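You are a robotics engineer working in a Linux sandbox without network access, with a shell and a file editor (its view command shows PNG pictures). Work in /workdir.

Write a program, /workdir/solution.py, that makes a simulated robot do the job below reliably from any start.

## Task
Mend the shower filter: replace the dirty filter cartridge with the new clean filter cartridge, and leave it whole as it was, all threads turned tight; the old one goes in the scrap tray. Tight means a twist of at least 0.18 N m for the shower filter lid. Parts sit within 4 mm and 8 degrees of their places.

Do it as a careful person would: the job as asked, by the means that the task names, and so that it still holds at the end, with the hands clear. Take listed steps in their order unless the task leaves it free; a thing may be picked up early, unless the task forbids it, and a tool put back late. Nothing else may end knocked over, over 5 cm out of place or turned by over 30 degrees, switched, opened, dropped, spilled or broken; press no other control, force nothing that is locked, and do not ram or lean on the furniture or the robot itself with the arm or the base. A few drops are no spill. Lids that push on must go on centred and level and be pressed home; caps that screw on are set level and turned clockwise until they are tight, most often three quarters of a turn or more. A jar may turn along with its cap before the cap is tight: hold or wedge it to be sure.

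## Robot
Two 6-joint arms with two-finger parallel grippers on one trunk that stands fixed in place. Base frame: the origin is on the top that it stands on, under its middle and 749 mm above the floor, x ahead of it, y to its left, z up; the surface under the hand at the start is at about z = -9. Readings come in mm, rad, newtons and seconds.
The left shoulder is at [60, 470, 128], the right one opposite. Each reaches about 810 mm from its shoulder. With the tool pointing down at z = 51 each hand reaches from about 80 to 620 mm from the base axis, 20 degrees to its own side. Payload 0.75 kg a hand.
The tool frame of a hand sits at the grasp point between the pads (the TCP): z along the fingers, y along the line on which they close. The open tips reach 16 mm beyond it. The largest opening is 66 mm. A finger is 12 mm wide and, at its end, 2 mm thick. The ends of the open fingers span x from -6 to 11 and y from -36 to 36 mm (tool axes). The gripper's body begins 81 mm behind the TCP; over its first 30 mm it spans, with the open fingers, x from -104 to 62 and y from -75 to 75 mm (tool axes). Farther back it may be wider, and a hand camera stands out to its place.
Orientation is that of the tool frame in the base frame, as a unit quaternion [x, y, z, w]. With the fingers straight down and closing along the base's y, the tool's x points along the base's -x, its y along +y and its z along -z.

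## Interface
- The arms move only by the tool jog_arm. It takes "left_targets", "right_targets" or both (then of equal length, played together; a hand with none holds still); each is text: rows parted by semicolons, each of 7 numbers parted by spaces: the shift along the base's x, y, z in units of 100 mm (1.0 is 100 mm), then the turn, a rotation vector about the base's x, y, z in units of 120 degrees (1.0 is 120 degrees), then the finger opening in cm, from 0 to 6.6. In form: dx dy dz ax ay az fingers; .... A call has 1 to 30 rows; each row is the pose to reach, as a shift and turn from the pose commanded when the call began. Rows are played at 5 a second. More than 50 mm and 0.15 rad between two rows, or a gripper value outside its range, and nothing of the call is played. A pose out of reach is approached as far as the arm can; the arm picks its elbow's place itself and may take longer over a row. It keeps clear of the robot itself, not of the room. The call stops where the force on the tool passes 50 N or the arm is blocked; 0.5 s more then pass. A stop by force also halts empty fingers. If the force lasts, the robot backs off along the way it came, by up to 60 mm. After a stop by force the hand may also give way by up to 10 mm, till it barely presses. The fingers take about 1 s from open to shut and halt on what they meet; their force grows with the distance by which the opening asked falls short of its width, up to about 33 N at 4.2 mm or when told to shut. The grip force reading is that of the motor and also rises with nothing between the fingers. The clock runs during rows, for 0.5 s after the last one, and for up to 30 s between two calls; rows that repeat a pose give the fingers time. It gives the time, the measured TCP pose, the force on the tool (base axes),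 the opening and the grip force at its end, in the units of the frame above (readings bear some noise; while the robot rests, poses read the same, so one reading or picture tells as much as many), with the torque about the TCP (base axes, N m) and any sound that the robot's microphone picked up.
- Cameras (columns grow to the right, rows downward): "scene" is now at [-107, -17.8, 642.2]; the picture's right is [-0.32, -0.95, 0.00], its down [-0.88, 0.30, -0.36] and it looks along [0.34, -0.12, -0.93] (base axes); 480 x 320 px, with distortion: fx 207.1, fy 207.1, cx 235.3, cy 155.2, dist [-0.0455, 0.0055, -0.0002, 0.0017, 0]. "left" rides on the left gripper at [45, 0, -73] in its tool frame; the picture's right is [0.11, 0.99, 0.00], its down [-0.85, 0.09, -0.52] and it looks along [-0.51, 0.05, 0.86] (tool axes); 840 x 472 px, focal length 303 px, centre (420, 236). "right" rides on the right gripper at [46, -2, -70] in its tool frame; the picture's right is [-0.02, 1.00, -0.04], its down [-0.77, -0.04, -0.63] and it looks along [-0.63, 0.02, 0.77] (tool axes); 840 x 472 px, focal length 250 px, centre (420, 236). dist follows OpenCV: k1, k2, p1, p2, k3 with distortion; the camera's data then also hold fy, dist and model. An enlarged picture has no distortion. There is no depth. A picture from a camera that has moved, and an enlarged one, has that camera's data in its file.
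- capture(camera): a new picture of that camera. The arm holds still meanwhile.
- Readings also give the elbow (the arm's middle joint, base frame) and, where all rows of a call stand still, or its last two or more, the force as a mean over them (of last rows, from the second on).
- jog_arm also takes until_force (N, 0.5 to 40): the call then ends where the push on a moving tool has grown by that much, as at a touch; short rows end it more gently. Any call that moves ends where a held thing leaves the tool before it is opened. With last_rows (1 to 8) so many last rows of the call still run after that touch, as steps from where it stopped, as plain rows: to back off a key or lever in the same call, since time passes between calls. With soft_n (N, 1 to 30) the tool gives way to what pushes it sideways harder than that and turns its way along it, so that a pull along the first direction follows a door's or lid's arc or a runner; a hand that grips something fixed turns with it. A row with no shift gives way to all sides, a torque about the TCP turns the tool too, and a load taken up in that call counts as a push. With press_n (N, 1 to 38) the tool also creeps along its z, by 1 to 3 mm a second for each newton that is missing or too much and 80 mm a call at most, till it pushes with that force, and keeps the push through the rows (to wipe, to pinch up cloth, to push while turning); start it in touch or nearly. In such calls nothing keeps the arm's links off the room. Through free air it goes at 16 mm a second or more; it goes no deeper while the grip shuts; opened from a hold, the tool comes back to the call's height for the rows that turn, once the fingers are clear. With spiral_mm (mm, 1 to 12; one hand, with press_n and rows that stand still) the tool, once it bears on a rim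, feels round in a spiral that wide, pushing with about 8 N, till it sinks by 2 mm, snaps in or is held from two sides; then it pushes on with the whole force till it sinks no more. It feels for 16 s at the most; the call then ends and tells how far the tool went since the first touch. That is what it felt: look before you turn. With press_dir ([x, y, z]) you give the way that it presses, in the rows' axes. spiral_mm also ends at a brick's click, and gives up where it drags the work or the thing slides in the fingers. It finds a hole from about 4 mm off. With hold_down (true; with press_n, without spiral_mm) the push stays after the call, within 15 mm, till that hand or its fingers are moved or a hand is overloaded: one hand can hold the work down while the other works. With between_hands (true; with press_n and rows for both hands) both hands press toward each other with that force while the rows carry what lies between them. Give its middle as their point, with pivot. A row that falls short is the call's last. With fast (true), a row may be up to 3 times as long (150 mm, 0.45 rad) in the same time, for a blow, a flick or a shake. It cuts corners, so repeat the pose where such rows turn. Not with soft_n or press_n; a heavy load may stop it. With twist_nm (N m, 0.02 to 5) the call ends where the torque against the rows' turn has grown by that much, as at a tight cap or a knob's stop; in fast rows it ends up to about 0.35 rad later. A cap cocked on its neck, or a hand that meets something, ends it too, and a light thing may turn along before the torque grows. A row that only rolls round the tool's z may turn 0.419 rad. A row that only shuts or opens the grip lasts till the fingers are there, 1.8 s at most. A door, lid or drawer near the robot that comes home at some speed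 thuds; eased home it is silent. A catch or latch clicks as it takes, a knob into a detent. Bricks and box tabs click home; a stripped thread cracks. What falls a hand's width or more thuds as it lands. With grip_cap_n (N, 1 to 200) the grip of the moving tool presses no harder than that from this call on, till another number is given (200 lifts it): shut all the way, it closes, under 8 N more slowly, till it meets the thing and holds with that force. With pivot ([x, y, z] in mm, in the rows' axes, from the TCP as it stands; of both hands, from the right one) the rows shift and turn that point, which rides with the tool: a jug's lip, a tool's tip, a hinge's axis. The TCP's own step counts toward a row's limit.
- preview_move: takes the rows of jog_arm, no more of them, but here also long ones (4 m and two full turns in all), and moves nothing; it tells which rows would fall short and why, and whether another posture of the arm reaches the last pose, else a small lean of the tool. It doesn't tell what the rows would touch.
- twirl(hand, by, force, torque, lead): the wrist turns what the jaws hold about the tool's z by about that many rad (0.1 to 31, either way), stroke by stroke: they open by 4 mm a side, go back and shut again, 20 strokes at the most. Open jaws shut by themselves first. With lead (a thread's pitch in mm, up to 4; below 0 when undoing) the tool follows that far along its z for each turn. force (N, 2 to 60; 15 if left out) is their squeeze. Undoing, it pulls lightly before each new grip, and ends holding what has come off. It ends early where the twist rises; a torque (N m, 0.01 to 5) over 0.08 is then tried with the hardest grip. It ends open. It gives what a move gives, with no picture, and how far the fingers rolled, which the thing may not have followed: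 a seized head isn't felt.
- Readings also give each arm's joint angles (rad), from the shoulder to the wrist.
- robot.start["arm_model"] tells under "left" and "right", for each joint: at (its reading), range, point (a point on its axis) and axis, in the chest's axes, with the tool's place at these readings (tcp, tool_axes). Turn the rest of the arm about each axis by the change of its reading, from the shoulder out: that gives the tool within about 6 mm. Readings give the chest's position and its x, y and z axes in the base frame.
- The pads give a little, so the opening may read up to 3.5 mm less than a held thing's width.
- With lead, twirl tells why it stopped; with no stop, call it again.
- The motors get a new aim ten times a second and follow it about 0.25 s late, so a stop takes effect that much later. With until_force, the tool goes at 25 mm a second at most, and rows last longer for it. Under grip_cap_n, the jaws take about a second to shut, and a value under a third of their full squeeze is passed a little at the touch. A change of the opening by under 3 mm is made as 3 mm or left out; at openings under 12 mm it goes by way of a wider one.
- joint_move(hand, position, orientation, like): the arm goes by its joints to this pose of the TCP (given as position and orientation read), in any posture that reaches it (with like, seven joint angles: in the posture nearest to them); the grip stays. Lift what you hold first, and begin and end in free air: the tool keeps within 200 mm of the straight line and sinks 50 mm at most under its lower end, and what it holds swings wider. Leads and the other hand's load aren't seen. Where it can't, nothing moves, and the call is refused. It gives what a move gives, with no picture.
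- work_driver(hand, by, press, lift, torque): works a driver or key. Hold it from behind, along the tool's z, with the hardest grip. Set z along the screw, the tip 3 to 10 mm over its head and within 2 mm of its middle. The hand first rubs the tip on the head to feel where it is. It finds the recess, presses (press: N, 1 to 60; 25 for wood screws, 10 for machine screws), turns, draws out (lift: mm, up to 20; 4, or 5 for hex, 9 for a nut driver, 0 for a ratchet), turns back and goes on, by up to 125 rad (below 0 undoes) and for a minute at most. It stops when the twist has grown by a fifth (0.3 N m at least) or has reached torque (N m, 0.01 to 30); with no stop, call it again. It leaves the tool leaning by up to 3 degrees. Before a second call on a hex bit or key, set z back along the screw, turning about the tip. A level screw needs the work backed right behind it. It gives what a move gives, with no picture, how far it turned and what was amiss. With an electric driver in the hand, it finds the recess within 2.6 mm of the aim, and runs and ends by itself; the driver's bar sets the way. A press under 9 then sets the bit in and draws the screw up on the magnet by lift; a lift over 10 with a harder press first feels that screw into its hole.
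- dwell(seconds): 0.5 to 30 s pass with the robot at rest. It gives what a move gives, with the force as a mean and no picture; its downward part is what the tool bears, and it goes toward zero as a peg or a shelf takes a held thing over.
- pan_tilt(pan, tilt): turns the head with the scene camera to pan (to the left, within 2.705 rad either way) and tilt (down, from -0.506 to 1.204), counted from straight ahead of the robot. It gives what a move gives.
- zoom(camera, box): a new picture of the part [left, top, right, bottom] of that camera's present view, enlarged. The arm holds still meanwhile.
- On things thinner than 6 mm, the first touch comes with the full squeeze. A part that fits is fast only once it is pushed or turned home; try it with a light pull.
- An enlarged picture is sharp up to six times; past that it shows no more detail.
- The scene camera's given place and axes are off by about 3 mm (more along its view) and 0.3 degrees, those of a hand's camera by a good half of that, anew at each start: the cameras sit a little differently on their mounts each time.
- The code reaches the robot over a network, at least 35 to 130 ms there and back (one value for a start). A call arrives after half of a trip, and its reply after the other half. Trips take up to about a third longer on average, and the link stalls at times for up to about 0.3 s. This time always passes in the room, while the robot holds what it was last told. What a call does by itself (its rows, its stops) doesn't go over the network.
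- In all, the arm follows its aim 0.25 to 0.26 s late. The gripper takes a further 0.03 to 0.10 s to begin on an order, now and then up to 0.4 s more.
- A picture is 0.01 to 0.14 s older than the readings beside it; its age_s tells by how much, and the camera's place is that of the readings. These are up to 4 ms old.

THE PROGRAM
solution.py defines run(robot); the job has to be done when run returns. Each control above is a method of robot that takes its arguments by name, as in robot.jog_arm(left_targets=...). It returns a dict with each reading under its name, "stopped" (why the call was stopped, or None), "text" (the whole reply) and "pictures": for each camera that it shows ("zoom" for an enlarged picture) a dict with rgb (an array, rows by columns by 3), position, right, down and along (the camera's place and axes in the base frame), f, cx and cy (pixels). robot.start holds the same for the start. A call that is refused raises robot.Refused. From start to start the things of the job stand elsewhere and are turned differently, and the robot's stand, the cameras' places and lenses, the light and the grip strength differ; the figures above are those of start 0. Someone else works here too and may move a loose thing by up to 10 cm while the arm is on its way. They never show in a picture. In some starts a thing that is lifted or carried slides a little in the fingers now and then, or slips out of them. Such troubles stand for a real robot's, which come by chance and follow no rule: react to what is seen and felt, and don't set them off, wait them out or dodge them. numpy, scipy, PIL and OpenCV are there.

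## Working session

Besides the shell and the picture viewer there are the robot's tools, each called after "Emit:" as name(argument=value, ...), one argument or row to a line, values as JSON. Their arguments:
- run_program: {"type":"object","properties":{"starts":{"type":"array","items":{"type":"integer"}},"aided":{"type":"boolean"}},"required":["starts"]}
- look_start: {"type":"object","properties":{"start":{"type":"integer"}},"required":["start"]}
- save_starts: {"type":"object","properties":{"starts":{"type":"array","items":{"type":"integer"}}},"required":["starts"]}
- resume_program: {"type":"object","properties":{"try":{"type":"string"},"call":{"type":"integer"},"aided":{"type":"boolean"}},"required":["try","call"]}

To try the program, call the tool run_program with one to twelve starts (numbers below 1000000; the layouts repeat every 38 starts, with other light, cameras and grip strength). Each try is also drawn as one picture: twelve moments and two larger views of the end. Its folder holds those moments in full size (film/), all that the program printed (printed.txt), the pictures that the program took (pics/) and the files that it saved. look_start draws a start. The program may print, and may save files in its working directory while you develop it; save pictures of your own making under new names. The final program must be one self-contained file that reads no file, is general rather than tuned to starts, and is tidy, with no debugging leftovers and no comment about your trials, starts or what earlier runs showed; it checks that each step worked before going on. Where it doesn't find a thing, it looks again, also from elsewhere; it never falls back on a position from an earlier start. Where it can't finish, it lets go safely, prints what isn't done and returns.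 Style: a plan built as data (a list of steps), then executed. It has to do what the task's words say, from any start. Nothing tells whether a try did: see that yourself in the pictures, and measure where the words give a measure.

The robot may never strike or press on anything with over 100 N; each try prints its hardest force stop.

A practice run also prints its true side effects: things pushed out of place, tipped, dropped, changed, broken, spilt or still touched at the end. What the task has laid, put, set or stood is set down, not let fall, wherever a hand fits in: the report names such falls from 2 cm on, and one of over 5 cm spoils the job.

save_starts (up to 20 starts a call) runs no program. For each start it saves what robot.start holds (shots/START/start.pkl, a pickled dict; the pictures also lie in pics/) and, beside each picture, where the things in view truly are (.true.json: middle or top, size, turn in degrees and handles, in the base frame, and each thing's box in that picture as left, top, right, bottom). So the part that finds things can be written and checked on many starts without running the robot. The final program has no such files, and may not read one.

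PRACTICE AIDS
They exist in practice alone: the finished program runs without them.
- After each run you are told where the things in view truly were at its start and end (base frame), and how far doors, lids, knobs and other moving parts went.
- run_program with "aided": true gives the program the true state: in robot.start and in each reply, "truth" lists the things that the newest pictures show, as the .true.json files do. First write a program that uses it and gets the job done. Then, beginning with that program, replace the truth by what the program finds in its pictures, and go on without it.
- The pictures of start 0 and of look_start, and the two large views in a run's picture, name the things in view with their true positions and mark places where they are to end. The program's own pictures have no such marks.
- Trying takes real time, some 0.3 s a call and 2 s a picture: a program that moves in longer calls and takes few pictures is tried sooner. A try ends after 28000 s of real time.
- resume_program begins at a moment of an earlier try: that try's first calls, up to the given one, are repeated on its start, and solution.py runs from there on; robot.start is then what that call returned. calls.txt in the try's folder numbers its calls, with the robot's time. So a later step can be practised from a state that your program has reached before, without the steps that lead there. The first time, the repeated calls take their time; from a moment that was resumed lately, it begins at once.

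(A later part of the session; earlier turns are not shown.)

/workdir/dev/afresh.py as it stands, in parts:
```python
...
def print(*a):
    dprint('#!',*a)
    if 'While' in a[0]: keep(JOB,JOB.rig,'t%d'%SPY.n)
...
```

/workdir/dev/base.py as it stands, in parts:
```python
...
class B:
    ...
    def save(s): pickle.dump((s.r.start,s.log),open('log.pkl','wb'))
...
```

```bash
cd /workdir && cat src/f_scene.py
```

```text
# --------------------------------------------------------------- the scene

ROBOT_BODY = [Solid.rod((0, 0, -20), (0, 0, 20), 57), Solid.rod((0, 0, 20), (-80, 0, 380), 28),
              *(Solid.box(BASE, (-120, 155), (sign * 365, sign * 575), (-20, 25)) for sign in (-1, 1)),
              *(Solid.rod((60, sign * 470, 25), (60, sign * 470, 165), 85) for sign in (-1, 1))]
CELL = 3.0
MAP = lattice(np.arange(-120, 520, CELL), np.arange(-480, 480, CELL))
WORKSPACE = lattice((-80, 480), (-400, 400))
TRAY_FLOOR, TRAY_RIM = 4.0, 32.0
LEAST_FIT, FAIR_FIT, SURE_FIT = 0.38, 0.48, 0.58
STRAY = 100.0   # how far a thing may have been moved


def on_map(layer, points):
    """A layer over MAP, read at these points."""
    cells = (np.asarray(points)[..., 1::-1] - MAP[0, 0, 1::-1]) / CELL
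    return sample(layer.astype(np.float32), cells[(None,) * (3 - cells.ndim)]).reshape(cells.shape[:-1])


def biggest_patch(mask, worth=True):
    labels = cv2.connectedComponents(mask.astype(np.uint8))[1]
    return mask & (labels == np.bincount(labels[mask & worth], minlength=1).argmax())


def broad_parts(mask, width):
    disc = cv2.getStructuringElement(cv2.MORPH_ELLIPSE, (int(width / CELL) | 1,) * 2)
    return cv2.morphologyEx(mask.astype(np.uint8), cv2.MORPH_OPEN, disc) > 0


@dataclass(eq=False)
class Part:
    """A part and its whereabouts: at a site, in the housing, lying, in a hand, or unknown."""
    name: str
    shape: Shape
    fitted: bool = False    # it sits in or on the housing
    raised: float = 0.0     # height of its foot over the table, at scale 1
    site: slice = None      # the calibration's site where it stands
    body: Body = None       # how it lies, or how it sits in the tool's frame
    hand: Arm = None
    last_seen: Body = None  # where it was before it was lost

    @property
    def known(self):
        return self.fitted or self.site is not None or self.body is not None

    @property
    def zone(self):
        """Where it may be while it is lost."""
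        body = self.last_seen
        return Solid.rod(body.middle - 500 * UP, body.middle + body.shape.height / 2 * UP, STRAY + body.radius)


class Scene:
    """What is where, as the cameras show it."""

    def __init__(self, rig):
        self.rig, self.calibration = rig, rig.calibration
        self.housing = Part("filter", CLOSED_FILTER)
        self.lid = Part("lid", LID, True, LID_SEAT)
        self.dirty = Part("dirty cartridge", CARTRIDGE, True, FLOOR_H)
        self.clean = Part("clean cartridge", CARTRIDGE)
        self.parts = (self.housing, self.clean, self.dirty, self.lid)
        self.inland = None      # over MAP: the distance to the end of the free table top
        self.tray = None
        self.boards = []

    def body(self, part):
        if not self.whole(part).known:
            raise Trouble(f"the {self.whole(part).name} has to be found again")
        if part.body is not None:
            return part.body.moved(part.hand.pose) if part.hand else part.body
        body = self.calibration.standing(part.shape, self.whole(part).site, part.raised)
        if part.shape is CLOSED_FILTER:
            return replace(body, play=(self.lid.raised - LID_SEAT) * body.scale)
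        return body

    def whole(self, part):
        return self.housing if part.fitted else part

    def note(self, part, fitted=False, raised=0.0, site=None, body=None, hand=None):
        """Record a part's new whereabouts."""
        part.fitted, part.raised, part.site, part.body, part.hand = fitted, raised, site, body, hand
        self.housing.shape = (CLOSED_FILTER if self.lid.fitted else
                              OPEN_FILTER if self.clean.fitted or self.dirty.fitted else EMPTY_HOUSING)

    def note_standing(self, part, foot):
        self.note(part, raised=TRAY_FLOOR * self.in_tray(foot), site=self.calibration.new_site(foot))

    def lose(self, part):
        part.last_seen = self.body(part)
        self.note(part)

    def in_tray(self, point, margin=0.0):
        return bool(self.tray and np.all(np.abs(self.tray.pose.inverse().apply(point))[:2]
                                         < self.tray.half[:2] - margin))

    def ground(self, point):
        """The point of the table or of the tray's floor under this one."""
        return np.r_[point[:2], self.calibration.table + TRAY_FLOOR * self.in_tray(point)]

    def loose_parts(self):
        return [part for part in self.parts if part.known and not (part.fitted or part.hand)]

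    def lost_parts(self):
        return [part for part in self.parts if not part.known]

    def solids(self, but=()):
        """Everything that stands on the table, bar the tray."""
        return ROBOT_BODY + self.boards + [solid for part in self.loose_parts() if part not in but
                                           for solid in self.body(part).solids()]

    def tray_walls(self):
        if self.tray is None:
            return []
        x, y, z = self.tray.half
        return [Solid.box(self.tray.pose, *spans, (-z, z)) for sign in (-1, 1)
                for spans in (((sign * x, sign * (x - 10)), (-y, y)), ((-x, x), (sign * y, sign * (y - 10))))]

    def view(self, camera, points, margin=0.0, of=None):
        """A new picture that knows what may hide the part it is taken of."""
        view = self.rig.picture(camera, points, margin)
        view.to_camera = self.calibration.camera_pose(view).inverse()
        solids = self.solids(but=(of,)) + (self.tray_walls() if of else [])
        for side, arm in self.rig.arms.items():
            solids += arm.solids()[len(LINK_BOXES):-1] if side == camera else arm.solids()
        for part in self.parts:
            solids += self.body(part).solids() if part.hand and part is not of else []
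        view.blockers = [solid.moved(view.to_camera) for solid in solids]
        return view

    def glance(self, camera, part, body, reach):
        """Look for the part some `reach` mm around this body. Gives the view and the fit, if it is a good one."""
        view = self.view(camera, [body.foot, body.top], body.radius + reach + 6, part)
        fit = view.search(body.moved(view.to_camera), reach)
        if fit and fit.quality < SURE_FIT:
            fit = best_fit([fit, view.search(fit.body, 4), view.search(body.moved(view.to_camera), reach + 14)])
        return view, fit if fit and fit.quality > LEAST_FIT else None

    def sight(self, camera, part, unmoved=False):
        """Look at a part near where it should be, and learn from it; tells whether it is there.
        A part known to be unmoved ties this sighting to the one before, which calibrates the more."""
        part, calibration = self.whole(part), self.calibration
        body = self.body(part)
        view, fit = self.glance(camera, part, body, min(60, 8 + 2.5 * calibration.doubt(self.rig.lens(camera), body)))
        if fit is None:
            return False
        if part.body is not None:
            found = fit.body.moved(view.to_camera.inverse())
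            if fit.quality < FAIR_FIT or degrees_between(found.axis, body.axis) > 20:
                return False
            part.body = found
            return True
        sighting = Sighting(camera, view.joints, view.read_pose, fit, part.site, part.raised)
        if not unmoved or calibration.surprise(sighting) > 5:
            sighting.site = calibration.new_site(body.foot)
            if calibration.surprise(sighting) > 9:
                return False
        part.site = sighting.site
        calibration.add(sighting)
        if part.shape is CLOSED_FILTER and fit.play_sd < 0.7:
            self.lid.raised = LID_SEAT + fit.body.play / fit.body.scale
        return True

    def expect(self, camera, part):
        if not self.sight(camera, part):
            self.lose(self.whole(part))
            raise Trouble(f"the {part.name} is not where it was")

    def check_grip(self, part):
        """Measure how a held part sits in the fingers."""
        arm, body = part.hand, self.body(part)
        if arm.width < 8:
            self.lose(part)
            raise Trouble(f"the {part.name} has left the fingers")
        view = self.view(arm.side, [body.foot, body.top], body.radius + 25, part)
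        to_camera = view.to_camera @ arm.pose
        fit = view.refit(part.body, to_camera)
        if fit and fit.quality > LEAST_FIT:
            part.body = fit.body.moved(to_camera.inverse())

    def contrast(self, view, height=0.0):
        """Over MAP: -1 where the bare table shows, 1 where something else does, 0 where nothing shows."""
        points = view.to_camera.apply(MAP + (self.calibration.table + height) * UP)
        shown = view.shows(points)
        colour = sample(cv2.GaussianBlur(view.rgb, (0, 0), 1.2), view.pixels(points)) + 4
        colour /= colour.sum(2, keepdims=True)
        if self.tray is None:
            table = shown & (np.abs(MAP[..., 0] - 90) < 90) & (np.abs(MAP[..., 1]) < 300)
        else:
            table = shown & (self.inland > 10) & (self.tray.distance(MAP) > 20)
        if table.sum() < 500:
            return np.zeros(shown.shape)
        bare = np.median(colour[table], 0)
        return shown * np.sign(np.linalg.norm(colour - bare, axis=2) - 0.02 - 0.17 * length(bare - 1 / 3))

    def map_table(self, view):
        """Find the table's top, and a board that leans on it."""
        contrast = self.contrast(view)
        bare = biggest_patch(broad_parts(contrast < 0, 15))
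        if not bare.any():
            raise Trouble("the table is not in sight")
        hull = cv2.convexHull(np.argwhere(bare.T).astype(np.int32))
        top = cv2.fillConvexPoly(np.zeros(bare.shape, np.uint8), hull, 1) > 0
        covered = broad_parts(contrast > 0, 80)
        labels = cv2.connectedComponents(covered.astype(np.uint8))[1]
        areas = np.bincount(labels[covered], minlength=1) * CELL ** 2
        outlying = covered & np.isin(labels, np.flatnonzero(areas > 3e4))
        outlying |= covered & np.isin(labels, labels[-1])
        board = biggest_patch(outlying, top)
        self.boards = []
        if broad_parts(board & top, 45).any():
            rim = MAP[board & (cv2.dilate(bare.astype(np.uint8), np.ones((5, 5))) > 0)]
            normals = np.array([heading(angle) for angle in np.radians(np.arange(360))])
            depths = rim @ normals.T - np.percentile(MAP[board][::7] @ normals.T, 2, axis=0)
            best = (np.abs(depths) < 8).sum(0).argmax()
            foot = rim[np.abs(depths[:, best]) < 8]
            frame = Pose(foot.mean(0) + self.calibration.table * UP, about(2, math.radians(best)))
            ends = (foot - frame.p) @ frame.R[:, 1]
            leaning = Pose(frame.p, frame.R @ about(1, math.radians(28)))
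            self.boards = [Solid.box(leaning, (-4, 170), (ends.min() - 40, ends.max() + 40), (0, 340))]
            top &= ~board
        self.inland = CELL * cv2.distanceTransform(np.pad(top, 1).astype(np.uint8), cv2.DIST_L2, 5)[1:-1, 1:-1]

    def find_tray(self, view):
        """Lay a rectangle on what is not bare table; tells whether the tray was seen."""
        signs = np.minimum(self.contrast(view), self.contrast(view, TRAY_RIM - 4)) * (self.inland > 0) - 0.1
        sizes = ([np.round(2 * self.tray.half[:2] / CELL).astype(int)] if self.tray else
                 [(a, b) for a in range(39, 64, 2) for b in range(33, a + 1, 2) if b > 0.7 * a])
        sheet = lattice(*[np.arange(-480, 480, CELL)] * 2)
        best = (-math.inf,)
        for yaw in np.radians(np.arange(0, 180, 4)):
            points = Pose(WORKSPACE.mean((0, 1)), about(2, yaw)).apply(sheet)
            turned = on_map(signs, points)
            for size in sizes:
                sums = cv2.boxFilter(turned, -1, (int(size[1]), int(size[0])), normalize=False)
                if sums.max() > best[0]:
                    best = sums.max(), size, yaw, points.reshape(-1, 3)[sums.argmax()]
        score, size, yaw, middle = best
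        if score < (0.3 if self.tray else 0.65) * size[0] * size[1]:
            return False
        level = (self.calibration.table + TRAY_RIM / 2) * UP
        self.tray = Solid(Pose(middle + level, about(2, yaw)), np.r_[np.array(size) * CELL, TRAY_RIM] / 2)
        return True

    def tray_has_moved(self, view):
        """Whether bare table shows where the tray stood."""
        inside = replace(self.tray, half=self.tray.half + 100 * UP).distance(MAP) < -5
        bare = np.minimum(self.contrast(view), self.contrast(view, TRAY_RIM - 4)) < 0
        return broad_parts(bare & inside, 9).sum() > 0.06 * inside.sum()

    def looks_dirty(self, view, body):
        """Whether a cartridge's pleats are brown."""
        facing = unit(np.cross(body.axis, np.cross(body.axis, body.middle))) * body.radius
        points = np.array([[body.at(height) + turn(swing * body.axis) @ facing for height in range(68, 86, 2)]
                           for swing in (-0.6, -0.3, 0, 0.3, 0.6)])
        red, green, blue = sample(view.rgb, view.pixels(points)).mean((0, 1))
        return red > 1.3 * green and red > 1.6 * blue

    def find(self, camera, part, nearby=False):
        """Search the table, or only near where it was, for a part, standing or lying; tells whether it was found."""
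        def placed(cell, axis, scale):
            foot = self.ground(cell) + (1 - axis[2]) * scale * part.shape.radius * UP
            return Body(part.shape, foot, axis, scale).moved(view.to_camera)

        self.note(part)
        was_aloft = part.last_seen and part.last_seen.foot[2] > self.calibration.table + FLOOR_H / 2
        if was_aloft and self.housing.site is not None and self.find_in_housing(camera, part):
            return True
        view = self.view(camera, WORKSPACE, of=part)
        edges = view.edge_field(1.0 if camera == "scene" else 2.5)
        scales = [self.calibration.scale] if self.calibration.sightings else [0.92, 0.97, 1.03, 1.08]
        shifts = lattice(*[np.arange(-21, 22, 3)] * 2).reshape(-1, 3) @ view.to_camera.R.T
        cells = MAP[::15, ::15][cv2.dilate(self.inland, np.ones((15, 15)))[::15, ::15] > 0]
        if nearby:
            cells = cells[part.zone.distance(cells) < 20]
        lying = [heading(angle) for angle in np.radians(np.arange(0, 180 if part.shape is CARTRIDGE else 360, 10))]
        for axes in ([UP], lying)[:1 if part is self.housing else 2]:
            found = [view.scan(edges, [placed(cell, axis, scale) for axis in axes for scale in scales], shifts)
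                     for cell in cells]
            bodies = []
            for _, seen in sorted((pair for pair in found if pair[0] > 0.25), key=lambda pair: -pair[0]):
                body = seen.moved(view.to_camera.inverse())
                if (self.is_vacant(body.middle) and view.shows(np.array([seen.middle, seen.top])).any()
                        and all(length(body.foot - other.foot) > 10 for other in bodies)):
                    bodies.append(body)
            likeness = {body: self.likeness(camera, part, body) for body in bodies[:3 if len(axes) == 1 else 5]}
            best = max(likeness, key=likeness.get, default=None)
            if best and likeness[best] > FAIR_FIT and self.adopt(camera, part, best):
                return True
        return False

    def is_vacant(self, point):
        """Whether the point is over the table before the robot, with nothing known to be there."""
        return (point[0] > -40 and on_map(self.inland, point) > 0
                and min(solid.distance(point[None])[0] for solid in self.solids()) > 8)

    def likeness(self, camera, part, body):
        """Take a close look at what may be the part."""
        view, fit = self.glance(camera, part, body, 8.0)
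        if fit is None or part.shape is CARTRIDGE and self.looks_dirty(view, fit.body) != (part is self.dirty):
            return 0.0
        return fit.quality

    def adopt(self, camera, part, body):
        """Take this body for the part; tells whether that holds up."""
        if body.axis[2] < 0.5:
            self.note(part, body=body)
            return True
        self.calibration.x[Calibration.SCALE] = body.scale
        self.note_standing(part, body.foot)
        if not self.sight(camera, part):
            self.note(part)
        return part.known

    def find_in_housing(self, camera, part):
        """Look whether the part sits in or on the housing, and note how."""
        if self.lid.fitted or part.shape is CARTRIDGE and self.housing.shape is not EMPTY_HOUSING:
            return False
        housing = self.body(self.housing)
        seat = FLOOR_H if part.shape is CARTRIDGE else HOUSING_H - 4
        self.note(part, True, seat)
        view, fit = self.glance(camera, self.housing, self.body(self.housing), 8.0)
        self.note(part)
        view.blockers += [solid.moved(view.to_camera) for solid in housing.solids()]
        view.blockers.append(Solid.rod(housing.foot, housing.at(COLLAR_LOW), housing.radius).moved(view.to_camera))
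        upper = view.search(replace(housing, shape=part.shape, foot=housing.at(seat)).moved(view.to_camera), 16)
        if upper is None or upper.quality < SURE_FIT:
            return False
        if fit and length(view.pixels(fit.body.top) - view.pixels(upper.body.top)) < 2 * view.f / fit.body.top[2]:
            self.note(part, True, (FLOOR_H if part.shape is CARTRIDGE else LID_SEAT) + fit.body.play / housing.scale)
        elif part is self.lid:
            self.note(part, body=upper.body.moved(view.to_camera.inverse()))
        return part.known

    def review(self):
        """Look whether things are where they were, and follow those that are not.
        Gives solids at the places that have changed."""
        view, tray, changed = self.view("scene", WORKSPACE), self.tray, []
        if self.tray_has_moved(view) and self.find_tray(view) and self.tray.pose.gap(tray.pose)[0] > 8:
            changed += [tray, self.tray]
        arms = [solid for arm in self.rig.arms.values() for solid in arm.solids()]
        edges = view.edge_field(1.0)
        shifts = lattice(*[np.arange(-4, 5, 2)] * 2).reshape(-1, 3) @ view.to_camera.R.T
        for part in self.loose_parts():
            view.blockers = [solid.moved(view.to_camera) for solid in arms + self.solids(but=(part,))]
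            body = self.body(part).moved(view.to_camera)
            shown = view.shows(body.outline(ORIGIN)[0]).mean()
            if shown > 0.8 and view.scan(edges, [body], shifts)[0] < 0.3 and not self.sight("scene", part):
                changed += self.body(part).solids()
                self.lose(part)
                if self.find("scene", part, nearby=True):
                    changed += self.body(part).solids()
        return changed
```

```bash
cd /workdir && python3 - <<'E'
from PIL import Image
import glob
fs=sorted(glob.glob('runs/060_start2022/film/*.png'))[6:]
ims=[Image.open(f) for f in fs]
print(ims[0].size)
W,H=ims[0].size
box=(int(W*.45),int(H*.3),int(W*.8),int(H*.65))
out=Image.new('RGB',(1500,700))
for i,im in enumerate(ims):
    out.paste(im.crop(box).resize((500,340),Image.LANCZOS),((i%3)*500,(i//3)*345))
out.save('pics/t2022.png')
E
ls runs/060_start2022/pics | grep png | wc -l; ls runs/060_start2022/pics | grep png | sed -n 75,140p | tr '\n' ' '; cat src/b_parts.py src/c_view.py
```

```text
(640, 400)
319
252_zoom.png 256_zoom.png 262_zoom.png 268_zoom.png 271_zoom.png 273_zoom.png 274_zoom.png 276_zoom.png 282_left.png 287_zoom.png 288_zoom.png 290_zoom.png 292_zoom.png 293_zoom.png 295_zoom.png 301_zoom.png 303_zoom.png 306_zoom.png 307_zoom.png 308_zoom.png 323_zoom.png 324_zoom.png 325_zoom.png 326_zoom.png 328_zoom.png 329_zoom.png 331_zoom.png 332_zoom.png 333_zoom.png 334_zoom.png 336_zoom.png 337_zoom.png 340_zoom.png 341_zoom.png 342_zoom.png 343_zoom.png 344_zoom.png 346_zoom.png 347_zoom.png 348_zoom.png 349_zoom.png 351_zoom.png 352_zoom.png 355_zoom.png 356_zoom.png 357_zoom.png 358_zoom.png 359_zoom.png 360_zoom.png 361_zoom.png 362_zoom.png 364_zoom.png 365_zoom.png 366_zoom.png 367_zoom.png 368_zoom.png 369_zoom.png 370_zoom.png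 371_zoom.png 372_zoom.png 373_zoom.png 375_zoom.png 376_zoom.png 377_zoom.png 378_zoom.png 380_zoom.png # --------------------------------------------------------------- the parts
# Proportions in mm at scale 1; the scale itself is measured at run time.

CARTRIDGE_R, CARTRIDGE_H, CAP_H = 18.5, 95.0, 4.8
HOUSING_R, HOUSING_H, WALL_R, FLOOR_H = 28.0, 78.0, 26.8, 14.0
COLLAR_LOW, LID_SEAT, NECK_R, BORE_R = 62.2, 66.4, 24.4, 22.4
LID_R, LID_H, NIPPLE_R, NIPPLE_H = 28.5, 70.0, 10.0, 13.0


@dataclass(frozen=True, eq=False)
class Shape:
    """A round part, described by the edges that it shows."""
    profile: tuple      # (height, radius) of what is opaque
    circles: tuple      # (radius, height)
    walls: tuple        # (radius, from, to)
    panes: tuple = ()   # (radius, from, to) of what is see-through
    loose_above: float = math.inf   # what lies above this height may stand a little higher

    @property
    def height(self):
        return self.profile[-1][0]

    @property
    def radius(self):
        return max(r for _, r in self.profile)

    def topped(self, other, z, join):
        """This shape up to the height `join`, and from there on another one that stands at height z."""
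        return Shape(tuple((h, r) for h, r in self.profile if h <= join) + ((join, other.profile[0][1]),)
                     + tuple((h + z, r) for h, r in other.profile[1:]),
                     tuple((r, h) for r, h in self.circles if h <= join)
                     + tuple((r, h + z) for r, h in other.circles if h + z > join + 1),
                     self.walls + tuple((r, max(a + z, join + 1), b + z) for r, a, b in other.walls),
                     self.panes, join + 1)


CARTRIDGE = Shape(
    ((0, CARTRIDGE_R), (CARTRIDGE_H, CARTRIDGE_R)),
    ((CARTRIDGE_R, 0.4), (CARTRIDGE_R, CAP_H), (CARTRIDGE_R, CARTRIDGE_H - CAP_H),
     (CARTRIDGE_R, CARTRIDGE_H - 0.4), (9.0, CARTRIDGE_H), (9.0, 0.0)),
    ((18.1, CAP_H, CARTRIDGE_H - CAP_H),))
LID = Shape(
    ((0, LID_R), (47.0, LID_R), (52.0, 26.8), (LID_H - NIPPLE_H, NIPPLE_R), (LID_H, NIPPLE_R)),
    ((LID_R, 0.4), (LID_R, 47.0), (26.8, 52.0), (9.6, LID_H), (6.0, LID_H)),
    ((LID_R, 1.0, 47.0), (NIPPLE_R, LID_H - NIPPLE_H, LID_H)))
EMPTY_HOUSING = Shape(
    ((0, HOUSING_R), (FLOOR_H, HOUSING_R), (FLOOR_H, 0), (COLLAR_LOW, 0), (COLLAR_LOW, HOUSING_R),
     (LID_SEAT, HOUSING_R), (LID_SEAT, NECK_R), (HOUSING_H, NECK_R)),
    ((HOUSING_R, 0.5), (HOUSING_R, FLOOR_H - 0.4), (HOUSING_R, COLLAR_LOW), (HOUSING_R, LID_SEAT - 0.3),
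     (NECK_R, HOUSING_H), (BORE_R, HOUSING_H)),
    ((HOUSING_R, 1.0, FLOOR_H),),
    ((WALL_R, FLOOR_H, COLLAR_LOW),))
FULL_HOUSING = Shape(
    tuple((h, max(r, CARTRIDGE_R)) for h, r in EMPTY_HOUSING.profile),
    EMPTY_HOUSING.circles + ((CARTRIDGE_R, FLOOR_H + 0.2),),
    EMPTY_HOUSING.walls + ((18.1, FLOOR_H + CAP_H, COLLAR_LOW),),
    EMPTY_HOUSING.panes)
OPEN_FILTER = FULL_HOUSING.topped(CARTRIDGE, FLOOR_H, HOUSING_H)
CLOSED_FILTER = FULL_HOUSING.topped(LID, LID_SEAT, LID_SEAT)


@dataclass(frozen=True, eq=False)
class Body:
    """A shape at a place: the middle of its foot, and its axis."""
    shape: Shape
    foot: np.ndarray
    axis: np.ndarray
    scale: float
    play: float = 0.0   # how far its loose upper part stands high

    def at(self, height):
        return self.foot + self.axis * height * self.scale

    @property
    def middle(self):
        return self.at(self.shape.height / 2)

    @property
    def top(self):
        return self.at(self.shape.height) + self.play * self.axis

    @property
    def radius(self):
        return self.shape.radius * self.scale

    def moved(self, pose):
        return replace(self, foot=pose.apply(self.foot), axis=pose.R @ self.axis)

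    def solids(self):
        def level(height):
            return self.at(height) + self.play * (height > self.shape.loose_above) * self.axis
        rings = [((r + s) / 2, low, high) for (low, r), (high, s) in itertools.pairwise(self.shape.profile)]
        return [Solid.rod(level(low), level(high), self.scale * r)
                for r, low, high in (*rings, *self.shape.panes) if high > low and r > 0]

    def outline(self, eye, spacing=2.0):
        """Points on the edges that show from the eye, their directions, and which of them are loose."""
        shape = self.shape
        frame = np.array([*across(self.axis), self.axis])
        eye = frame @ (eye - self.foot) / self.scale
        points, tangents = [], []
        for r, z in shape.circles:
            a = np.linspace(0, 2 * math.pi, int(2 * math.pi * max(r, 12) / spacing), endpoint=False)
            points.append(np.c_[r * np.cos(a), r * np.sin(a), np.full(len(a), z)])
            tangents.append(np.c_[-np.sin(a), np.cos(a), np.zeros(len(a))])
        for (r, low, high), sign in itertools.product(shape.walls, (-1, 1)):
            if length(eye[:2]) > 1.1 * r:
                a = math.atan2(eye[1], eye[0]) + sign * math.acos(r / length(eye[:2]))
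                foreshortened = length(eye[:2]) / length(eye - UP * low)
                z = np.arange(low + 1, high, spacing / foreshortened)
                points.append(r * heading(a) + np.outer(z, UP))
                tangents.append(np.tile(UP, (len(z), 1)))
        points, tangents = np.vstack(points), np.vstack(tangents)
        sight = points[:, None] + unit(eye - points)[:, None] * np.geomspace(0.25, 140, 50)[:, None]
        solid = np.interp(sight[..., 2], *zip(*shape.profile), left=0, right=0)
        shows = ~(np.hypot(sight[..., 0], sight[..., 1]) < solid - 0.7).any(1)
        loose = points[shows, 2] > shape.loose_above
        placed = self.foot + self.scale * points[shows] @ frame + np.outer(loose * self.play, self.axis)
        return placed, tangents[shows] @ frame, loose


# ------------------------------------------------------------------ vision

def sample(image, pixels):
    """The image at pixel positions (rows by columns by 2); zero outside it."""
    return cv2.remap(image, np.clip(pixels, -9, 9999).astype(np.float32), None, cv2.INTER_LINEAR)


@dataclass
class Fit:
    """A body fitted to a picture, in the camera's frame."""
    body: Body
    weight: np.ndarray  # whitens an error in (middle, axis)
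    quality: float      # share of its outline that lies on edges
    play_sd: float


def best_fit(fits):
    return max(filter(None, fits), key=lambda fit: fit.quality, default=None)


class View:
    """An undistorted picture. Points and bodies are given in its camera's frame."""

    def __init__(self, picture, camera, joints=None):
        self.rgb = picture["rgb"].astype(np.float32)
        self.f = picture["f"]
        self.centre = np.array([picture["cx"], picture["cy"]])
        self.size = np.array(self.rgb.shape[1::-1])
        self.camera, self.joints = camera, joints
        self.read_pose = Pose(np.array(picture["position"], float), Rotation.from_matrix(
            np.column_stack([picture[k] for k in ("right", "down", "along")])).as_matrix())
        smooth = cv2.GaussianBlur(self.rgb, (0, 0), 1.0)
        self.dx = cv2.Sobel(smooth, -1, 1, 0, scale=0.125)
        self.dy = cv2.Sobel(smooth, -1, 0, 1, scale=0.125)
        self.grain = 1.0 + 2.5 * float(np.median(np.sqrt((self.dx ** 2 + self.dy ** 2).sum(2))))
        self.to_camera = None   # takes the base frame to the camera's
        self.blockers = []      # solids that may hide what is looked for

    def pixels(self, points):
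        return self.centre + self.f * points[..., :2] / np.maximum(points[..., 2:], 1.0)

    def rays(self, pixels):
        flat = (np.asarray(pixels, float) - self.centre) / self.f
        return np.concatenate([flat, np.ones_like(flat[..., :1])], -1)

    def shows(self, points):
        """Which points lie in the picture with nothing in front of them."""
        pixels = self.pixels(points)
        shown = (points[..., 2] > 10) & (pixels > 2).all(-1) & (pixels < self.size - 3).all(-1)
        for solid in self.blockers:
            shown &= ~solid.hides(points)
        return shown

    def trace(self, points, tangents):
        """Pixel positions and normals of edge points."""
        pixels = self.pixels(points)
        along = unit(self.pixels(points + 0.1 * tangents) - pixels)
        return pixels, along[..., ::-1] * [1, -1]

    def edge_field(self, blur):
        """Edge directions as doubled angles, of length near 1 on any clear edge."""
        xx, yy, xy = (self.dx ** 2).sum(2), (self.dy ** 2).sum(2), (self.dx * self.dy).sum(2)
        energy = xx + yy
        norm = 0.5 * (energy + cv2.GaussianBlur(energy, (0, 0), 2.0)) + self.grain ** 2
        return cv2.GaussianBlur(np.dstack([xx - yy, 2 * xy]) / norm[..., None], (0, 0), blur)

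    @staticmethod
    def agreement(edges, pixels, normals):
        """How well each row of outline pixels lies along the edge field."""
        doubled = np.stack([normals[..., 0] ** 2 - normals[..., 1] ** 2,
                            2 * normals[..., 0] * normals[..., 1]], -1)
        return (sample(edges, pixels) * doubled).sum(-1).mean(-1)

    def scan(self, edges, bodies, shifts):
        """Of the bodies, each tried at all the shifts, the one that suits the edge field best, and its score."""
        best = (-math.inf, None)
        for body in bodies:
            points, tangents, _ = body.outline(ORIGIN, 4.0)
            scores = self.agreement(edges, self.pixels(points + shifts[:, None]), self.trace(points, tangents)[1])
            if scores.max() > best[0]:
                best = float(scores.max()), replace(body, foot=body.foot + shifts[scores.argmax()])
        return best

    def search(self, body, reach):
        """The best fit of the body within `reach` mm of where it is given; None if it is out of sight."""
        per_mm = self.f / max(body.middle[2], 30)
        step = max(1.0, 0.5 * per_mm, reach * per_mm / 35)
        edges = self.edge_field(max(1.0, 0.8 * step))
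        line = np.arange(-reach * per_mm, reach * per_mm + step, step)
        shifts = lattice(line, line).reshape(-1, 3)[:, :2]
        shifts = shifts[np.hypot(*shifts.T) <= reach * per_mm + step]
        sight, doubt, starts = unit(body.middle), float(np.clip(0.6 * reach / length(body.middle), 0.025, 0.08)), []
        fars = np.linspace(-doubt, doubt, 1 + 2 * round(doubt / 0.03))
        for far, roll in itertools.product(fars, (0, -0.06, 0.06) if doubt > 0.05 else (0,)):
            tried = body.moved(Pose(far * body.middle, turn(roll * sight)))
            points, tangents, _ = tried.outline(ORIGIN, 3.0)
            shown = self.shows(points) | (reach > 20)
            if shown.sum() >= 20:
                pixels, normals = self.trace(points[shown], tangents[shown])
                scores = self.agreement(edges, pixels + shifts[:, None], normals)
                aim = unit(self.rays(self.pixels(tried.middle) + shifts[scores.argmax()]))
                starts.append((scores.max(), tried.moved(Pose(ORIGIN, turn_onto(sight, aim)))))
        return best_fit(self.fit(start) for _, start in sorted(starts, key=lambda start: -start[0])[:5])

    def refit(self, held, tool):
        """The best fit of a body that may have slid or swung between the pads; it is given in the tool's frame."""
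        edges = self.edge_field(2.5)
        slid = lattice(np.arange(-6, 7, 1.5), np.arange(-6, 16, 3)).reshape(-1, 3)[:, [0, 2, 1]] @ tool.R.T
        starts = [self.scan(edges, [held.moved(tool @ BASE.turned(about(1, angle), PAD))], slid)
                  for angle in np.arange(-30, 31) / 35]
        unmoved = self.fit(held.moved(tool), closely=True)
        fits = [self.fit(start) for _, start in sorted(starts, key=lambda start: -start[0])[:4]]
        return max(filter(None, [unmoved, *fits]), key=lambda fit: fit.quality + 0.06 * (fit is unmoved), default=None)

    def nearest_edges(self, pixels, normals, reach):
        """For each outline pixel: the offset to the edge along its normal, and that edge's clarity."""
        offsets = np.arange(-math.ceil(2 * reach) - 2, math.ceil(2 * reach) + 3) * 0.5
        probes = pixels[:, None] + normals[:, None] * offsets[:, None]
        dx, dy = sample(self.dx, probes), sample(self.dy, probes)
        nx, ny = normals[:, None, :1], normals[:, None, 1:]
        slope = np.linalg.norm(dx * nx + dy * ny, axis=2)
        askew = np.linalg.norm(dx * ny - dy * nx, axis=2)[:, 1:-1]
        before, here, after = slope[:, :-2], slope[:, 1:-1], slope[:, 2:]
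        peak = (here >= before) & (here > after) & (here > 1.5 * askew)
        merit = peak * here / (here + 3 * self.grain) * np.exp(-(offsets[1:-1] / reach) ** 2)
        pick = np.arange(len(pixels)), merit.argmax(1)
        bend = np.minimum(before[pick] - 2 * here[pick] + after[pick], -1e-6)
        found = offsets[1:-1][pick[1]] + 0.25 * np.clip((before[pick] - after[pick]) / bend, -1, 1)
        return found, peak[pick] * here[pick] ** 2 / (here[pick] ** 2 + self.grain ** 2)

    def fit(self, body, closely=False):
        """Draw the body's outline onto the edges near it; None if too little of it is in sight."""
        first = body
        px = max(1.0, 0.3 * self.f / length(body.middle))
        prior = 1 / np.array([25, 25, 25, 0.09, 0.09, 1.5]) ** 2
        for reach in px * np.array([7, 7, 5, 4, 3, 2.5, 2, 2, 2][3 * closely:]):
            points, tangents, loose = body.outline(ORIGIN)
            pixels, normals = self.trace(points, tangents)
            in_sight = self.shows(points)
            if in_sight.sum() < 40:
                return None
            miss, clarity = self.nearest_edges(pixels, normals, reach)
            trust = in_sight * clarity / (1 + (miss / (0.4 * reach)) ** 2) / (1.5 * px) ** 2
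            pull = np.c_[self.f * normals, -((pixels - self.centre) * normals).sum(1)] / points[:, 2:]
            leans = np.array(across(body.axis))
            jacobian = np.c_[pull, np.cross(points - body.middle, pull) @ np.cross(body.axis, leans).T,
                             loose * (pull @ body.axis)]
            information = jacobian.T @ (jacobian * trust[:, None])
            drift = np.r_[body.middle - first.middle, leans @ (body.axis - first.axis), body.play - first.play]
            step = np.linalg.solve(information + np.diag(prior), jacobian.T @ (trust * miss) - prior * drift)
            axis = unit(body.axis + step[3:5] @ leans)
            foot = body.middle + step[:3] - axis * body.scale * body.shape.height / 2
            body = replace(body, foot=foot, axis=axis, play=body.play + step[5])
        spread = np.linalg.inv(information + np.diag(prior * [1, 1, 1, 0, 0, 1] + [0, 0, 0, 9, 9, 0]))
        floor = np.diag([0.3, 0.3, 0.3, 0.007, 0.007]) ** 2
        floor[:3, :3] += np.outer(body.middle, body.middle) * 0.006 ** 2
        whiten = np.linalg.inv(np.linalg.cholesky(spread[:5, :5] + floor))
        quality = (clarity * (np.abs(miss) < 1.2 * px))[in_sight].sum() / max(in_sight.sum(), 0.4 * len(points))
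        return Fit(body, np.c_[whiten[:, :3], whiten[:, 3:] @ leans], float(quality), math.sqrt(spread[5, 5]))
```

View /workdir/pics/t2022.png

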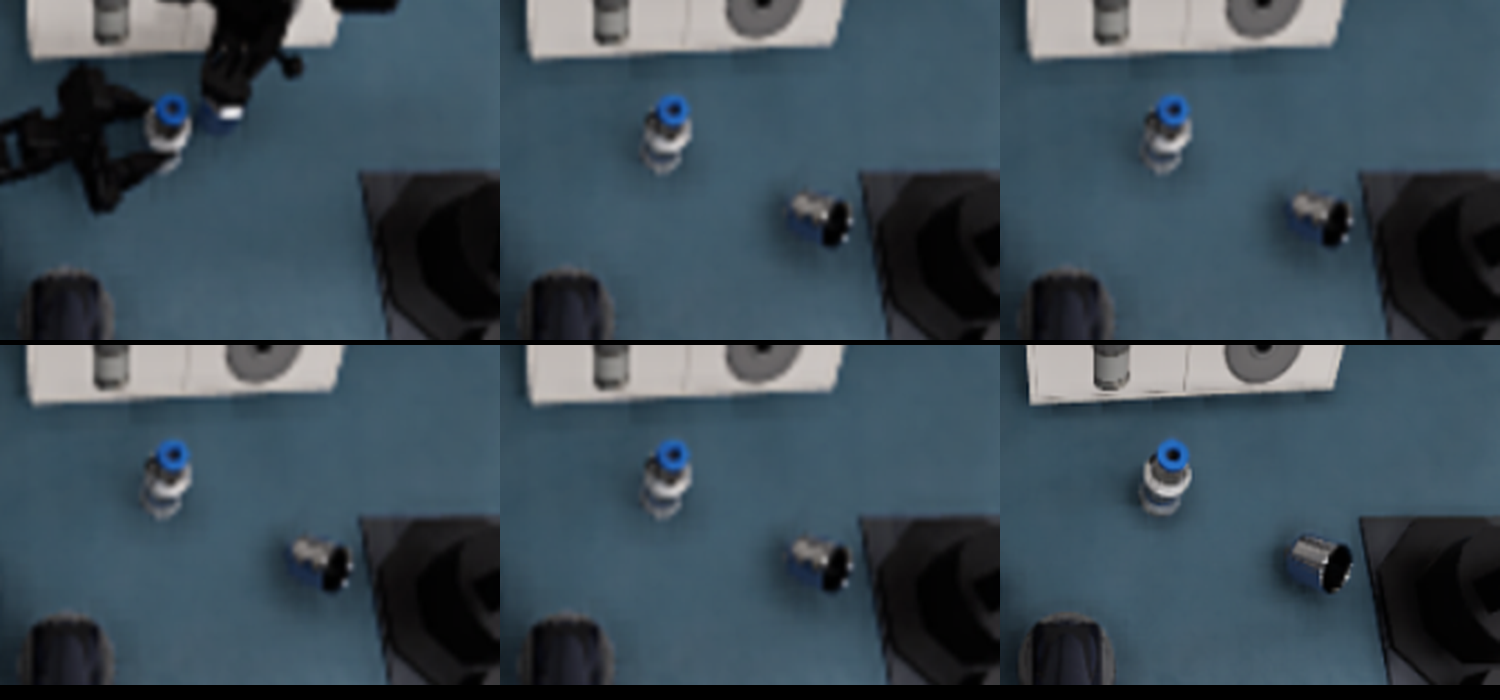

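```bash
cd /workdir && cp solution.py final_060.py && cp -r src src_bak_060 && cat src/g_plan.py
```

```text
# ---------------------------------------------------------------- planning

MAST_ROOM = [Solid.rod((0, 0, -20), (0, 0, 45), 64), Solid.rod((0, 0, 45), (0, 0, 110), 54),
             Solid.rod((-8, 0, 105), (-82, 0, 600), 42)]
BAY = np.array([[0, 1, 0, 588], [0.339, 0.941, 0, 606], [-0.339, 0.941, 0, 594], [0.981, 0.196, 0, 562],
                [-0.912, 0, -0.410, 30]])   # planes over (x, |y|, z) that the arms stay within, for the walls' sake
MARGIN = 6.0            # the least room that a hand keeps at work
STAND_OFF = 45.0        # how far short of a grip the hand stops to look
STRAIGHT_WRIST = 0.2    # the wrist never stops straighter than this (rad)
WIDE_BITE = 23.0        # how much lower the fingers are on the lid's wall than on its nipple


def grip_width(shape):
    return 2 * {CARTRIDGE: CARTRIDGE_R, OPEN_FILTER: NECK_R}.get(shape, NIPPLE_R)


def opening_for(shape):
    return min(WIDE_OPEN, grip_width(shape) + 20)


def grip_on(body, tilt=0.0):
    """How a body sits in the tool's frame when it is taken at its top, the fingers tilted by so many degrees."""
    bite = {CARTRIDGE: 23 if body.axis[2] > 0.5 else 52, OPEN_FILTER: 41}.get(body.shape, 11) * body.scale
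    sin, cos = math.sin(math.radians(tilt)), math.cos(math.radians(tilt))
    axis = np.array([-sin, 0, -cos])
    depth = bite - 10 * cos - 7 * abs(sin)
    return replace(body, foot=PAD - axis * (length(body.top - body.foot) - depth), axis=axis)


def stance(held, body, azimuth):
    """The tool's pose that puts what it holds in the place of this body."""
    axes = tool_axes(azimuth, 90)
    axes = turn_onto(axes @ held.axis, body.axis) @ axes
    return Pose(body.foot - axes @ held.foot, axes)


def side_grip(housing, axes):
    return Pose(housing.foot + max(50 * housing.scale, 49.5) * UP - axes @ (PAD + 2 * UP), axes)


def lid_grip(lid, azimuth, wide=False):
    return stance(grip_on(lid), lid, azimuth).backed(-WIDE_BITE * min(lid.scale, 1) * wide)


def stride(joints, others):
    return length((others - joints) * [2, 2, 2, 1, 1, 0.5])


def divided(corners, step):
    return [joints for a, b in itertools.pairwise(corners)
            for joints in np.linspace(a, b, 2 + int(stride(a, b) / step))[1:]]


def stops_along(start, end, random):
    """Postures that part a leg into short hops, with the wrist well bent in each."""
    count = 1 + int(stride(start, end) / 1.3)
    shares = (np.arange(1, count) + random.uniform(-0.3, 0.3, (8, count - 1))) / count
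    choices = start + shares[..., None] * (end - start)
    return [*max(choices, key=lambda stops: np.abs(stops[:, 4]).min(initial=2 * STRAIGHT_WRIST)), end]


def detours(start, goal, random, toll):
    """Lists of poses to pass on the way: first those that are short, low, and cheap by toll(point)."""
    ways, heights = [(0, [])], np.array([start.p[2], goal.p[2]])
    for spread, rise in itertools.product((0, 0, 40, 40, 80, 80, 150), [8, 12, 25, 50, 80, 120, 160, 220] * 8):
        rises = rise * random.uniform(0.6, 1, 2) - random.integers(2) * (heights - heights.min())
        shifts = np.c_[random.normal(0, spread, (2, 2)), np.maximum(rises, 6)]
        turned = random.choice([0, 0, 0.5, 1]), random.choice([1, 1, 0.5, 0])
        vias = [Pose(end.p + shift, start.toward(goal, share).R)
                for end, shift, share in zip((start, goal), shifts, sorted(turned))]
        way = sum(length(b.p - a.p) for a, b in itertools.pairwise([start, *vias, goal]))
        ways.append((way + sum(shifts[:, 2]) + sum(toll(via.p) for via in vias), vias))
    return [vias for _, vias in sorted(ways, key=lambda way: way[0])]


def explore(start, end, is_open, random):
    """Grow trees of postures from both ends till they meet. Gives the corners of that way, or None."""
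    trees = [[start]], [[end]]
    for tree, other in [trees, trees[::-1]] * 1500:
        aim = np.clip(random.normal(start + random.random(6) * (end - start), 0.35), JOINT_LOW + 0.1, JOINT_HIGH - 0.1)
        branch = min(tree, key=lambda branch: stride(branch[-1], aim))
        tip = branch[-1] + (aim - branch[-1]) * min(1, random.uniform(0.15, 1) / stride(branch[-1], aim))
        if abs(tip[4]) > STRAIGHT_WRIST and is_open(branch[-1], tip):
            tree.append(branch + [tip])
            rest = min(other, key=lambda branch: stride(branch[-1], tip))
            if is_open(tip, rest[-1]):
                way = tree[-1] + rest[::-1]
                return shortened(way if way[0] is start else way[::-1], is_open)
    return None


def shortened(way, is_open):
    if len(way) < 3:
        return way
    farthest = next(index for index in range(len(way) - 1, 0, -1) if index == 1 or is_open(way[0], way[index]))
    return way[:1] + shortened(way[farthest:], is_open)


@dataclass
class Hold:
    """One hand holds the housing from the side; the other turns the lid from above, between two azimuths,
    by its nipple or, for more twist, with a wide grip on its wall."""
    holder: Arm
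    axes: np.ndarray
    turner: Arm
    least: float
    most: float
    wide: bool = False


@dataclass
class Transfer:
    """How an arm takes a part in order to bring it to a place."""
    arm: Arm
    tilt: float
    azimuth: float


class Planner:
    """Finds postures and ways that keep clear of the scene."""

    def __init__(self, scene):
        self.scene, self.arms, self.calibration = scene, scene.rig.arms, scene.calibration
        self.random = np.random.default_rng(0)
        self.caution = 1.0      # the share of the usual margins that is kept

    def obstacles(self, but=(), arm=None):
        """What is in the way; if an arm is given, the other arm is among it."""
        solids = MAST_ROOM + self.scene.solids(but) + self.scene.tray_walls()
        solids += [part.zone for part in self.scene.lost_parts() if part.last_seen]
        return solids + (self.arms[OTHER[arm.side]].solids() if arm else [])

    def clearance(self, solids, obstacles):
        """The room (mm, up to 40) between these solids and the obstacles, the table or the bay's bounds."""
        points = np.vstack([solid.skin() for solid in solids])
        folded = np.c_[points[:, 0], np.abs(points[:, 1]), points[:, 2]]
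        room = min(40.0, points[:, 2].min() - self.calibration.table + 2, (BAY[:, 3] - folded @ BAY[:, :3].T).min())
        low, high = points.min(0), points.max(0)
        for solid in obstacles:
            extent = np.abs(solid.pose.R) @ solid.half + max(room, 0)
            if np.all(solid.pose.p + extent > low) and np.all(solid.pose.p - extent < high):
                room = min(room, solid.distance(points).min())
        return room

    def room_in(self, arm, joints, opening, obstacles, load=()):
        """The room that the arm has in this posture, with a load that is given in the tool's frame."""
        solids = arm.solids(joints, opening)[1:] + [solid.moved(arm.pose_at(joints)) for solid in load]
        return min([self.clearance(solids, obstacles),
                    *(100 * length((joints - met)[:3]) - 5 for met in arm.blocked_at)])

    def fits(self, arm, poses, opening, obstacles, margin=MARGIN):
        """Whether the arm gets to all these poses with room, reach and travel of its joints to spare."""
        return all(joints is not None and travel_left(joints) > 0.08 * self.caution
                   and min(reach_left(joints), self.room_in(arm, joints, opening, obstacles)) > margin * self.caution
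                   for joints in map(arm.solve, poses))

    def route(self, arm, goal, margin=18.0):
        """The postures to pass on a clear way to the goal; None if there is none."""
        obstacles, start, end = self.obstacles(arm=arm), arm.joints, arm.solve(goal)
        load = [solid for part in self.scene.parts if part.hand is arm for solid in part.body.solids()]

        def room(joints, group):
            return self.room_in(arm, joints, arm.width, group, load)

        def is_clear(joints):
            """Near its ends, the way needs little more room than there is at them."""
            here = arm.pose_at(joints).p
            return all(room(joints, group) > min(margin, *(spare - 3 + 0.12 * length(here - p) for p, spare in ends))
                       for group, ends in groups)

        def is_open(*corners):
            path = divided(corners, 0.1)
            return all(map(is_clear, [*corners[1:], *path[::4], *path[2::4], *path[1::2]]))

        def toll(point):
            """A load is best kept well over the table."""
            return 4 * max(0.0, 80 - on_map(self.scene.inland, point)) if load else 0.0

        if end is None or room(end, obstacles) < 0:
            return None
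        touched = [solid for solid in obstacles if room(start, [solid]) < min(3, room(start, []))]
        untouched = [solid for solid in obstacles if solid not in touched]
        groups = [(group, [(arm.pose.p, room(start, group)), (goal.p, room(end, group))])
                  for group in (untouched, *([solid] for solid in touched))]
        ways = ([start, *map(arm.solve, vias), end] for vias in detours(arm.pose, goal, self.random, toll))
        corners = next((way for way in ways if all(joints is not None for joints in way) and is_open(*way)), None)
        corners = corners or explore(start, end, is_open, self.random)
        return corners and [joints for leg in itertools.pairwise(corners) for joints in stops_along(*leg, self.random)]

    def viewpoint(self, arm, target, distance, taken):
        """A pose to look at the target from, unlike the postures taken so far; or None."""
        def novelty(pose):
            return min((stride(arm.solve(pose), joints) for joints in taken), default=math.inf)

        obstacles = self.obstacles(arm=arm)
        poses = (Pose(target, tool_axes(bearing(arm.side, target) + swing, pitch) @ about(2, roll)).backed(distance)
                 for roll in (0, 1.3, -1.3) for swing in (0, 0.6, -0.6, 1.1, -1.1) for pitch in (50, 30, 65, 85))
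        poses = [pose for pose in poses if self.fits(arm, [pose], WIDE_OPEN, obstacles, 25)
                 and abs(arm.solve(pose)[4]) > STRAIGHT_WRIST and novelty(pose) > 0.5]
        return max(poses, default=None,
                   key=lambda pose: min(novelty(pose), 1.6) - 0.1 * stride(arm.joints, arm.solve(pose)))

    def is_on_housing(self, body):
        housing = self.scene.housing
        return (body.shape in (CARTRIDGE, LID) and housing.known
                and length((body.foot - self.scene.body(housing).foot)[:2]) < 25)

    def headroom(self, body):
        """How far a body has to rise to be clear of what it stands in."""
        rim = self.calibration.table + TRAY_RIM * self.scene.in_tray(body.foot)
        if self.is_on_housing(body):
            below = EMPTY_HOUSING if body.shape is CARTRIDGE else OPEN_FILTER
            rim = self.scene.body(self.scene.housing).at(below.height)[2]
        return max(0.0, rim + 14 + body.radius * length(body.axis[:2]) - body.foot[2])

    def azimuths(self, arm, part, held, body, also=(), among=None, margin=MARGIN):
        """Yields the azimuths at which the arm, with this grip, can take or leave the part in the place of the body."""
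        but = (part, self.scene.housing) if self.is_on_housing(body) else (part,)
        obstacles = self.obstacles(but) + list(also)
        if body.axis[2] < 0.5:
            among = math.atan2(body.axis[1], body.axis[0]) + np.array([0, math.pi])
        elif among is None:
            among = bearing(arm.side, body.foot) + 0.35 * np.array(sorted(range(-9, 10), key=abs))
        rise = (self.headroom(body) + 8) * UP
        for azimuth in among:
            pose = stance(held, body, azimuth)
            stops = pose.shifted(rise), pose, pose.backed(STAND_OFF)
            if (self.fits(arm, stops, opening_for(body.shape), obstacles, margin)
                    and abs(arm.solve(pose)[4]) > STRAIGHT_WRIST):
                yield azimuth

    def arrivals(self, part, places):
        """Yields places on which a held part can be stood, each with an azimuth. The filter is never turned."""
        arm, closing = part.hand, part.hand.pose.R[:, 1]
        among = [math.atan2(-closing[0], closing[1])] if part is self.scene.housing else None
        for margin, place in itertools.product((2 * MARGIN, MARGIN, MARGIN / 3), places):
            for azimuth in self.azimuths(arm, part, part.body, replace(part.body, foot=place, axis=UP),
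                                         self.arms[OTHER[arm.side]].solids(), among, margin):
                yield place, azimuth

    def transfer(self, part, places, tilts, start=None, sides=SIDES, keep_free=()):
        """The first way to bring the part to one of the places with a single grip; or None."""
        start, keeps_azimuth = start or self.scene.body(part), part is self.scene.housing

        @functools.cache
        def takes(side, tilt):
            return list(itertools.islice(self.azimuths(self.arms[side], part, grip_on(start, tilt), start, keep_free),
                                         None if keeps_azimuth else 1))

        sides = sorted(sides, key=lambda side: length(start.foot - SHOULDER[side]))
        for tilt, side, place in itertools.product(tilts, sides, places):
            if takes(side, tilt):
                arm, end = self.arms[side], replace(start, foot=place, axis=UP)
                for azimuth in self.azimuths(arm, part, grip_on(start, tilt), end,
                                             among=takes(side, tilt) if keeps_azimuth else None):
                    return Transfer(arm, tilt, azimuth if keeps_azimuth else takes(side, tilt)[0])
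        return None

    def spots(self, part, near, keep_free=(), room=35.0):
        """Free places on the table for the part, the nearest first."""
        points = MAP[::6, ::6].reshape(-1, 3)
        radius = part.shape.radius * self.calibration.scale + room * self.caution
        points = points[(on_map(self.scene.inland, points) > radius) & (points[:, 0] > 0)]
        points = points + self.calibration.table * UP
        for solid, height in itertools.product([self.scene.tray, *self.obstacles(but=(part,)), *keep_free], (10, 70)):
            points = points[solid.distance(points + height * UP) > radius]
        return sorted(points, key=lambda point: length(point - near))

    def hold(self, place, but=()):
        """The best way to hold the housing at this place and turn its lid; or None."""
        housing = Body(CLOSED_FILTER, self.scene.ground(place), UP, self.calibration.scale)
        obstacles, options = self.obstacles(but=(self.scene.housing, *but)), []
        for side, turner in self.arms.items():
            if turner.solve(lid_grip(housing, bearing(side, housing.foot)).backed(65)) is not None:
                holder, postures = self.arms[OTHER[side]], self.lid_postures(turner, housing, obstacles, False)
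                for ease, axes, solids in self.side_grips(holder, housing, obstacles)[:4]:
                    least, most = self.free_arc(postures, solids)
                    if most - least > 1.7:
                        options.append((ease + 3.3 * (most - least), Hold(holder, axes, turner, least, most)))
        return max(options, key=lambda option: option[0], default=(0, None))[1]

    def widened(self, hold):
        """The same hold with a wide grip on the lid, if there is room for that."""
        housing = replace(self.scene.body(self.scene.housing), play=0.0)
        postures = self.lid_postures(hold.turner, housing, self.obstacles(but=(self.scene.housing,)), True)
        for margin in (MARGIN, MARGIN / 2, 0):
            least, most = self.free_arc(postures, hold.holder.solids(), margin)
            if most - least > 0.5:
                return replace(hold, least=least, most=most, wide=True)
        return hold

    def lid_postures(self, arm, housing, obstacles, wide):
        """For azimuths all round: the arm's solids as it grips the lid, or None where it can't."""
        opening, postures = WIDE_OPEN if wide else opening_for(LID), {}
        for azimuth in bearing(arm.side, housing.foot) + np.linspace(-2.7, 2.7, 19):
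            pose = lid_grip(housing, azimuth, wide)
            fits = self.fits(arm, [pose], opening, obstacles)
            postures[azimuth] = arm.solids(arm.solve(pose), opening)[1:] if fits else None
        return postures

    def free_arc(self, postures, holder, margin=MARGIN):
        """The ends of the longest run of azimuths that keep clear of the holding arm's solids."""
        def is_clear(azimuth):
            return postures[azimuth] is not None and self.clearance(postures[azimuth], holder) > margin

        run = max((list(run) for clear, run in itertools.groupby(postures, is_clear) if clear), key=len, default=[0])
        return run[0], run[-1]

    def side_grips(self, arm, housing, obstacles):
        """Ways to take the housing from the side, the easiest first: (ease, tool axes, the arm's solids)."""
        grips = []
        for swing in np.arange(-1.35, 1.4, 0.15):
            axes = tool_axes(bearing(arm.side, housing.foot) + swing, 14)
            pose = side_grip(housing, axes)
            stops = [pose, pose.backed(STAND_OFF), pose.backed(STAND_OFF).shifted(30 * UP)]
            path = [arm.solve(stop) for stop in stops]
            if any(joints is None or abs(joints[4]) < STRAIGHT_WRIST or abs(joints[3] - path[0][3]) > 1
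                   for joints in path):
                continue
            if self.fits(arm, stops, WIDE_OPEN, obstacles):
                points = np.vstack([solid.skin() for joints in path[:2] for solid in arm.solids(joints, WIDE_OPEN)[3:]])
                room = min(solid.distance(points).min() for solid in obstacles)
                grips.append((0.5 * min(room, 25) + 10 - 4 * abs(swing), axes, arm.solids(path[0], WIDE_OPEN)))
        return sorted(grips, key=lambda grip: -grip[0])
```

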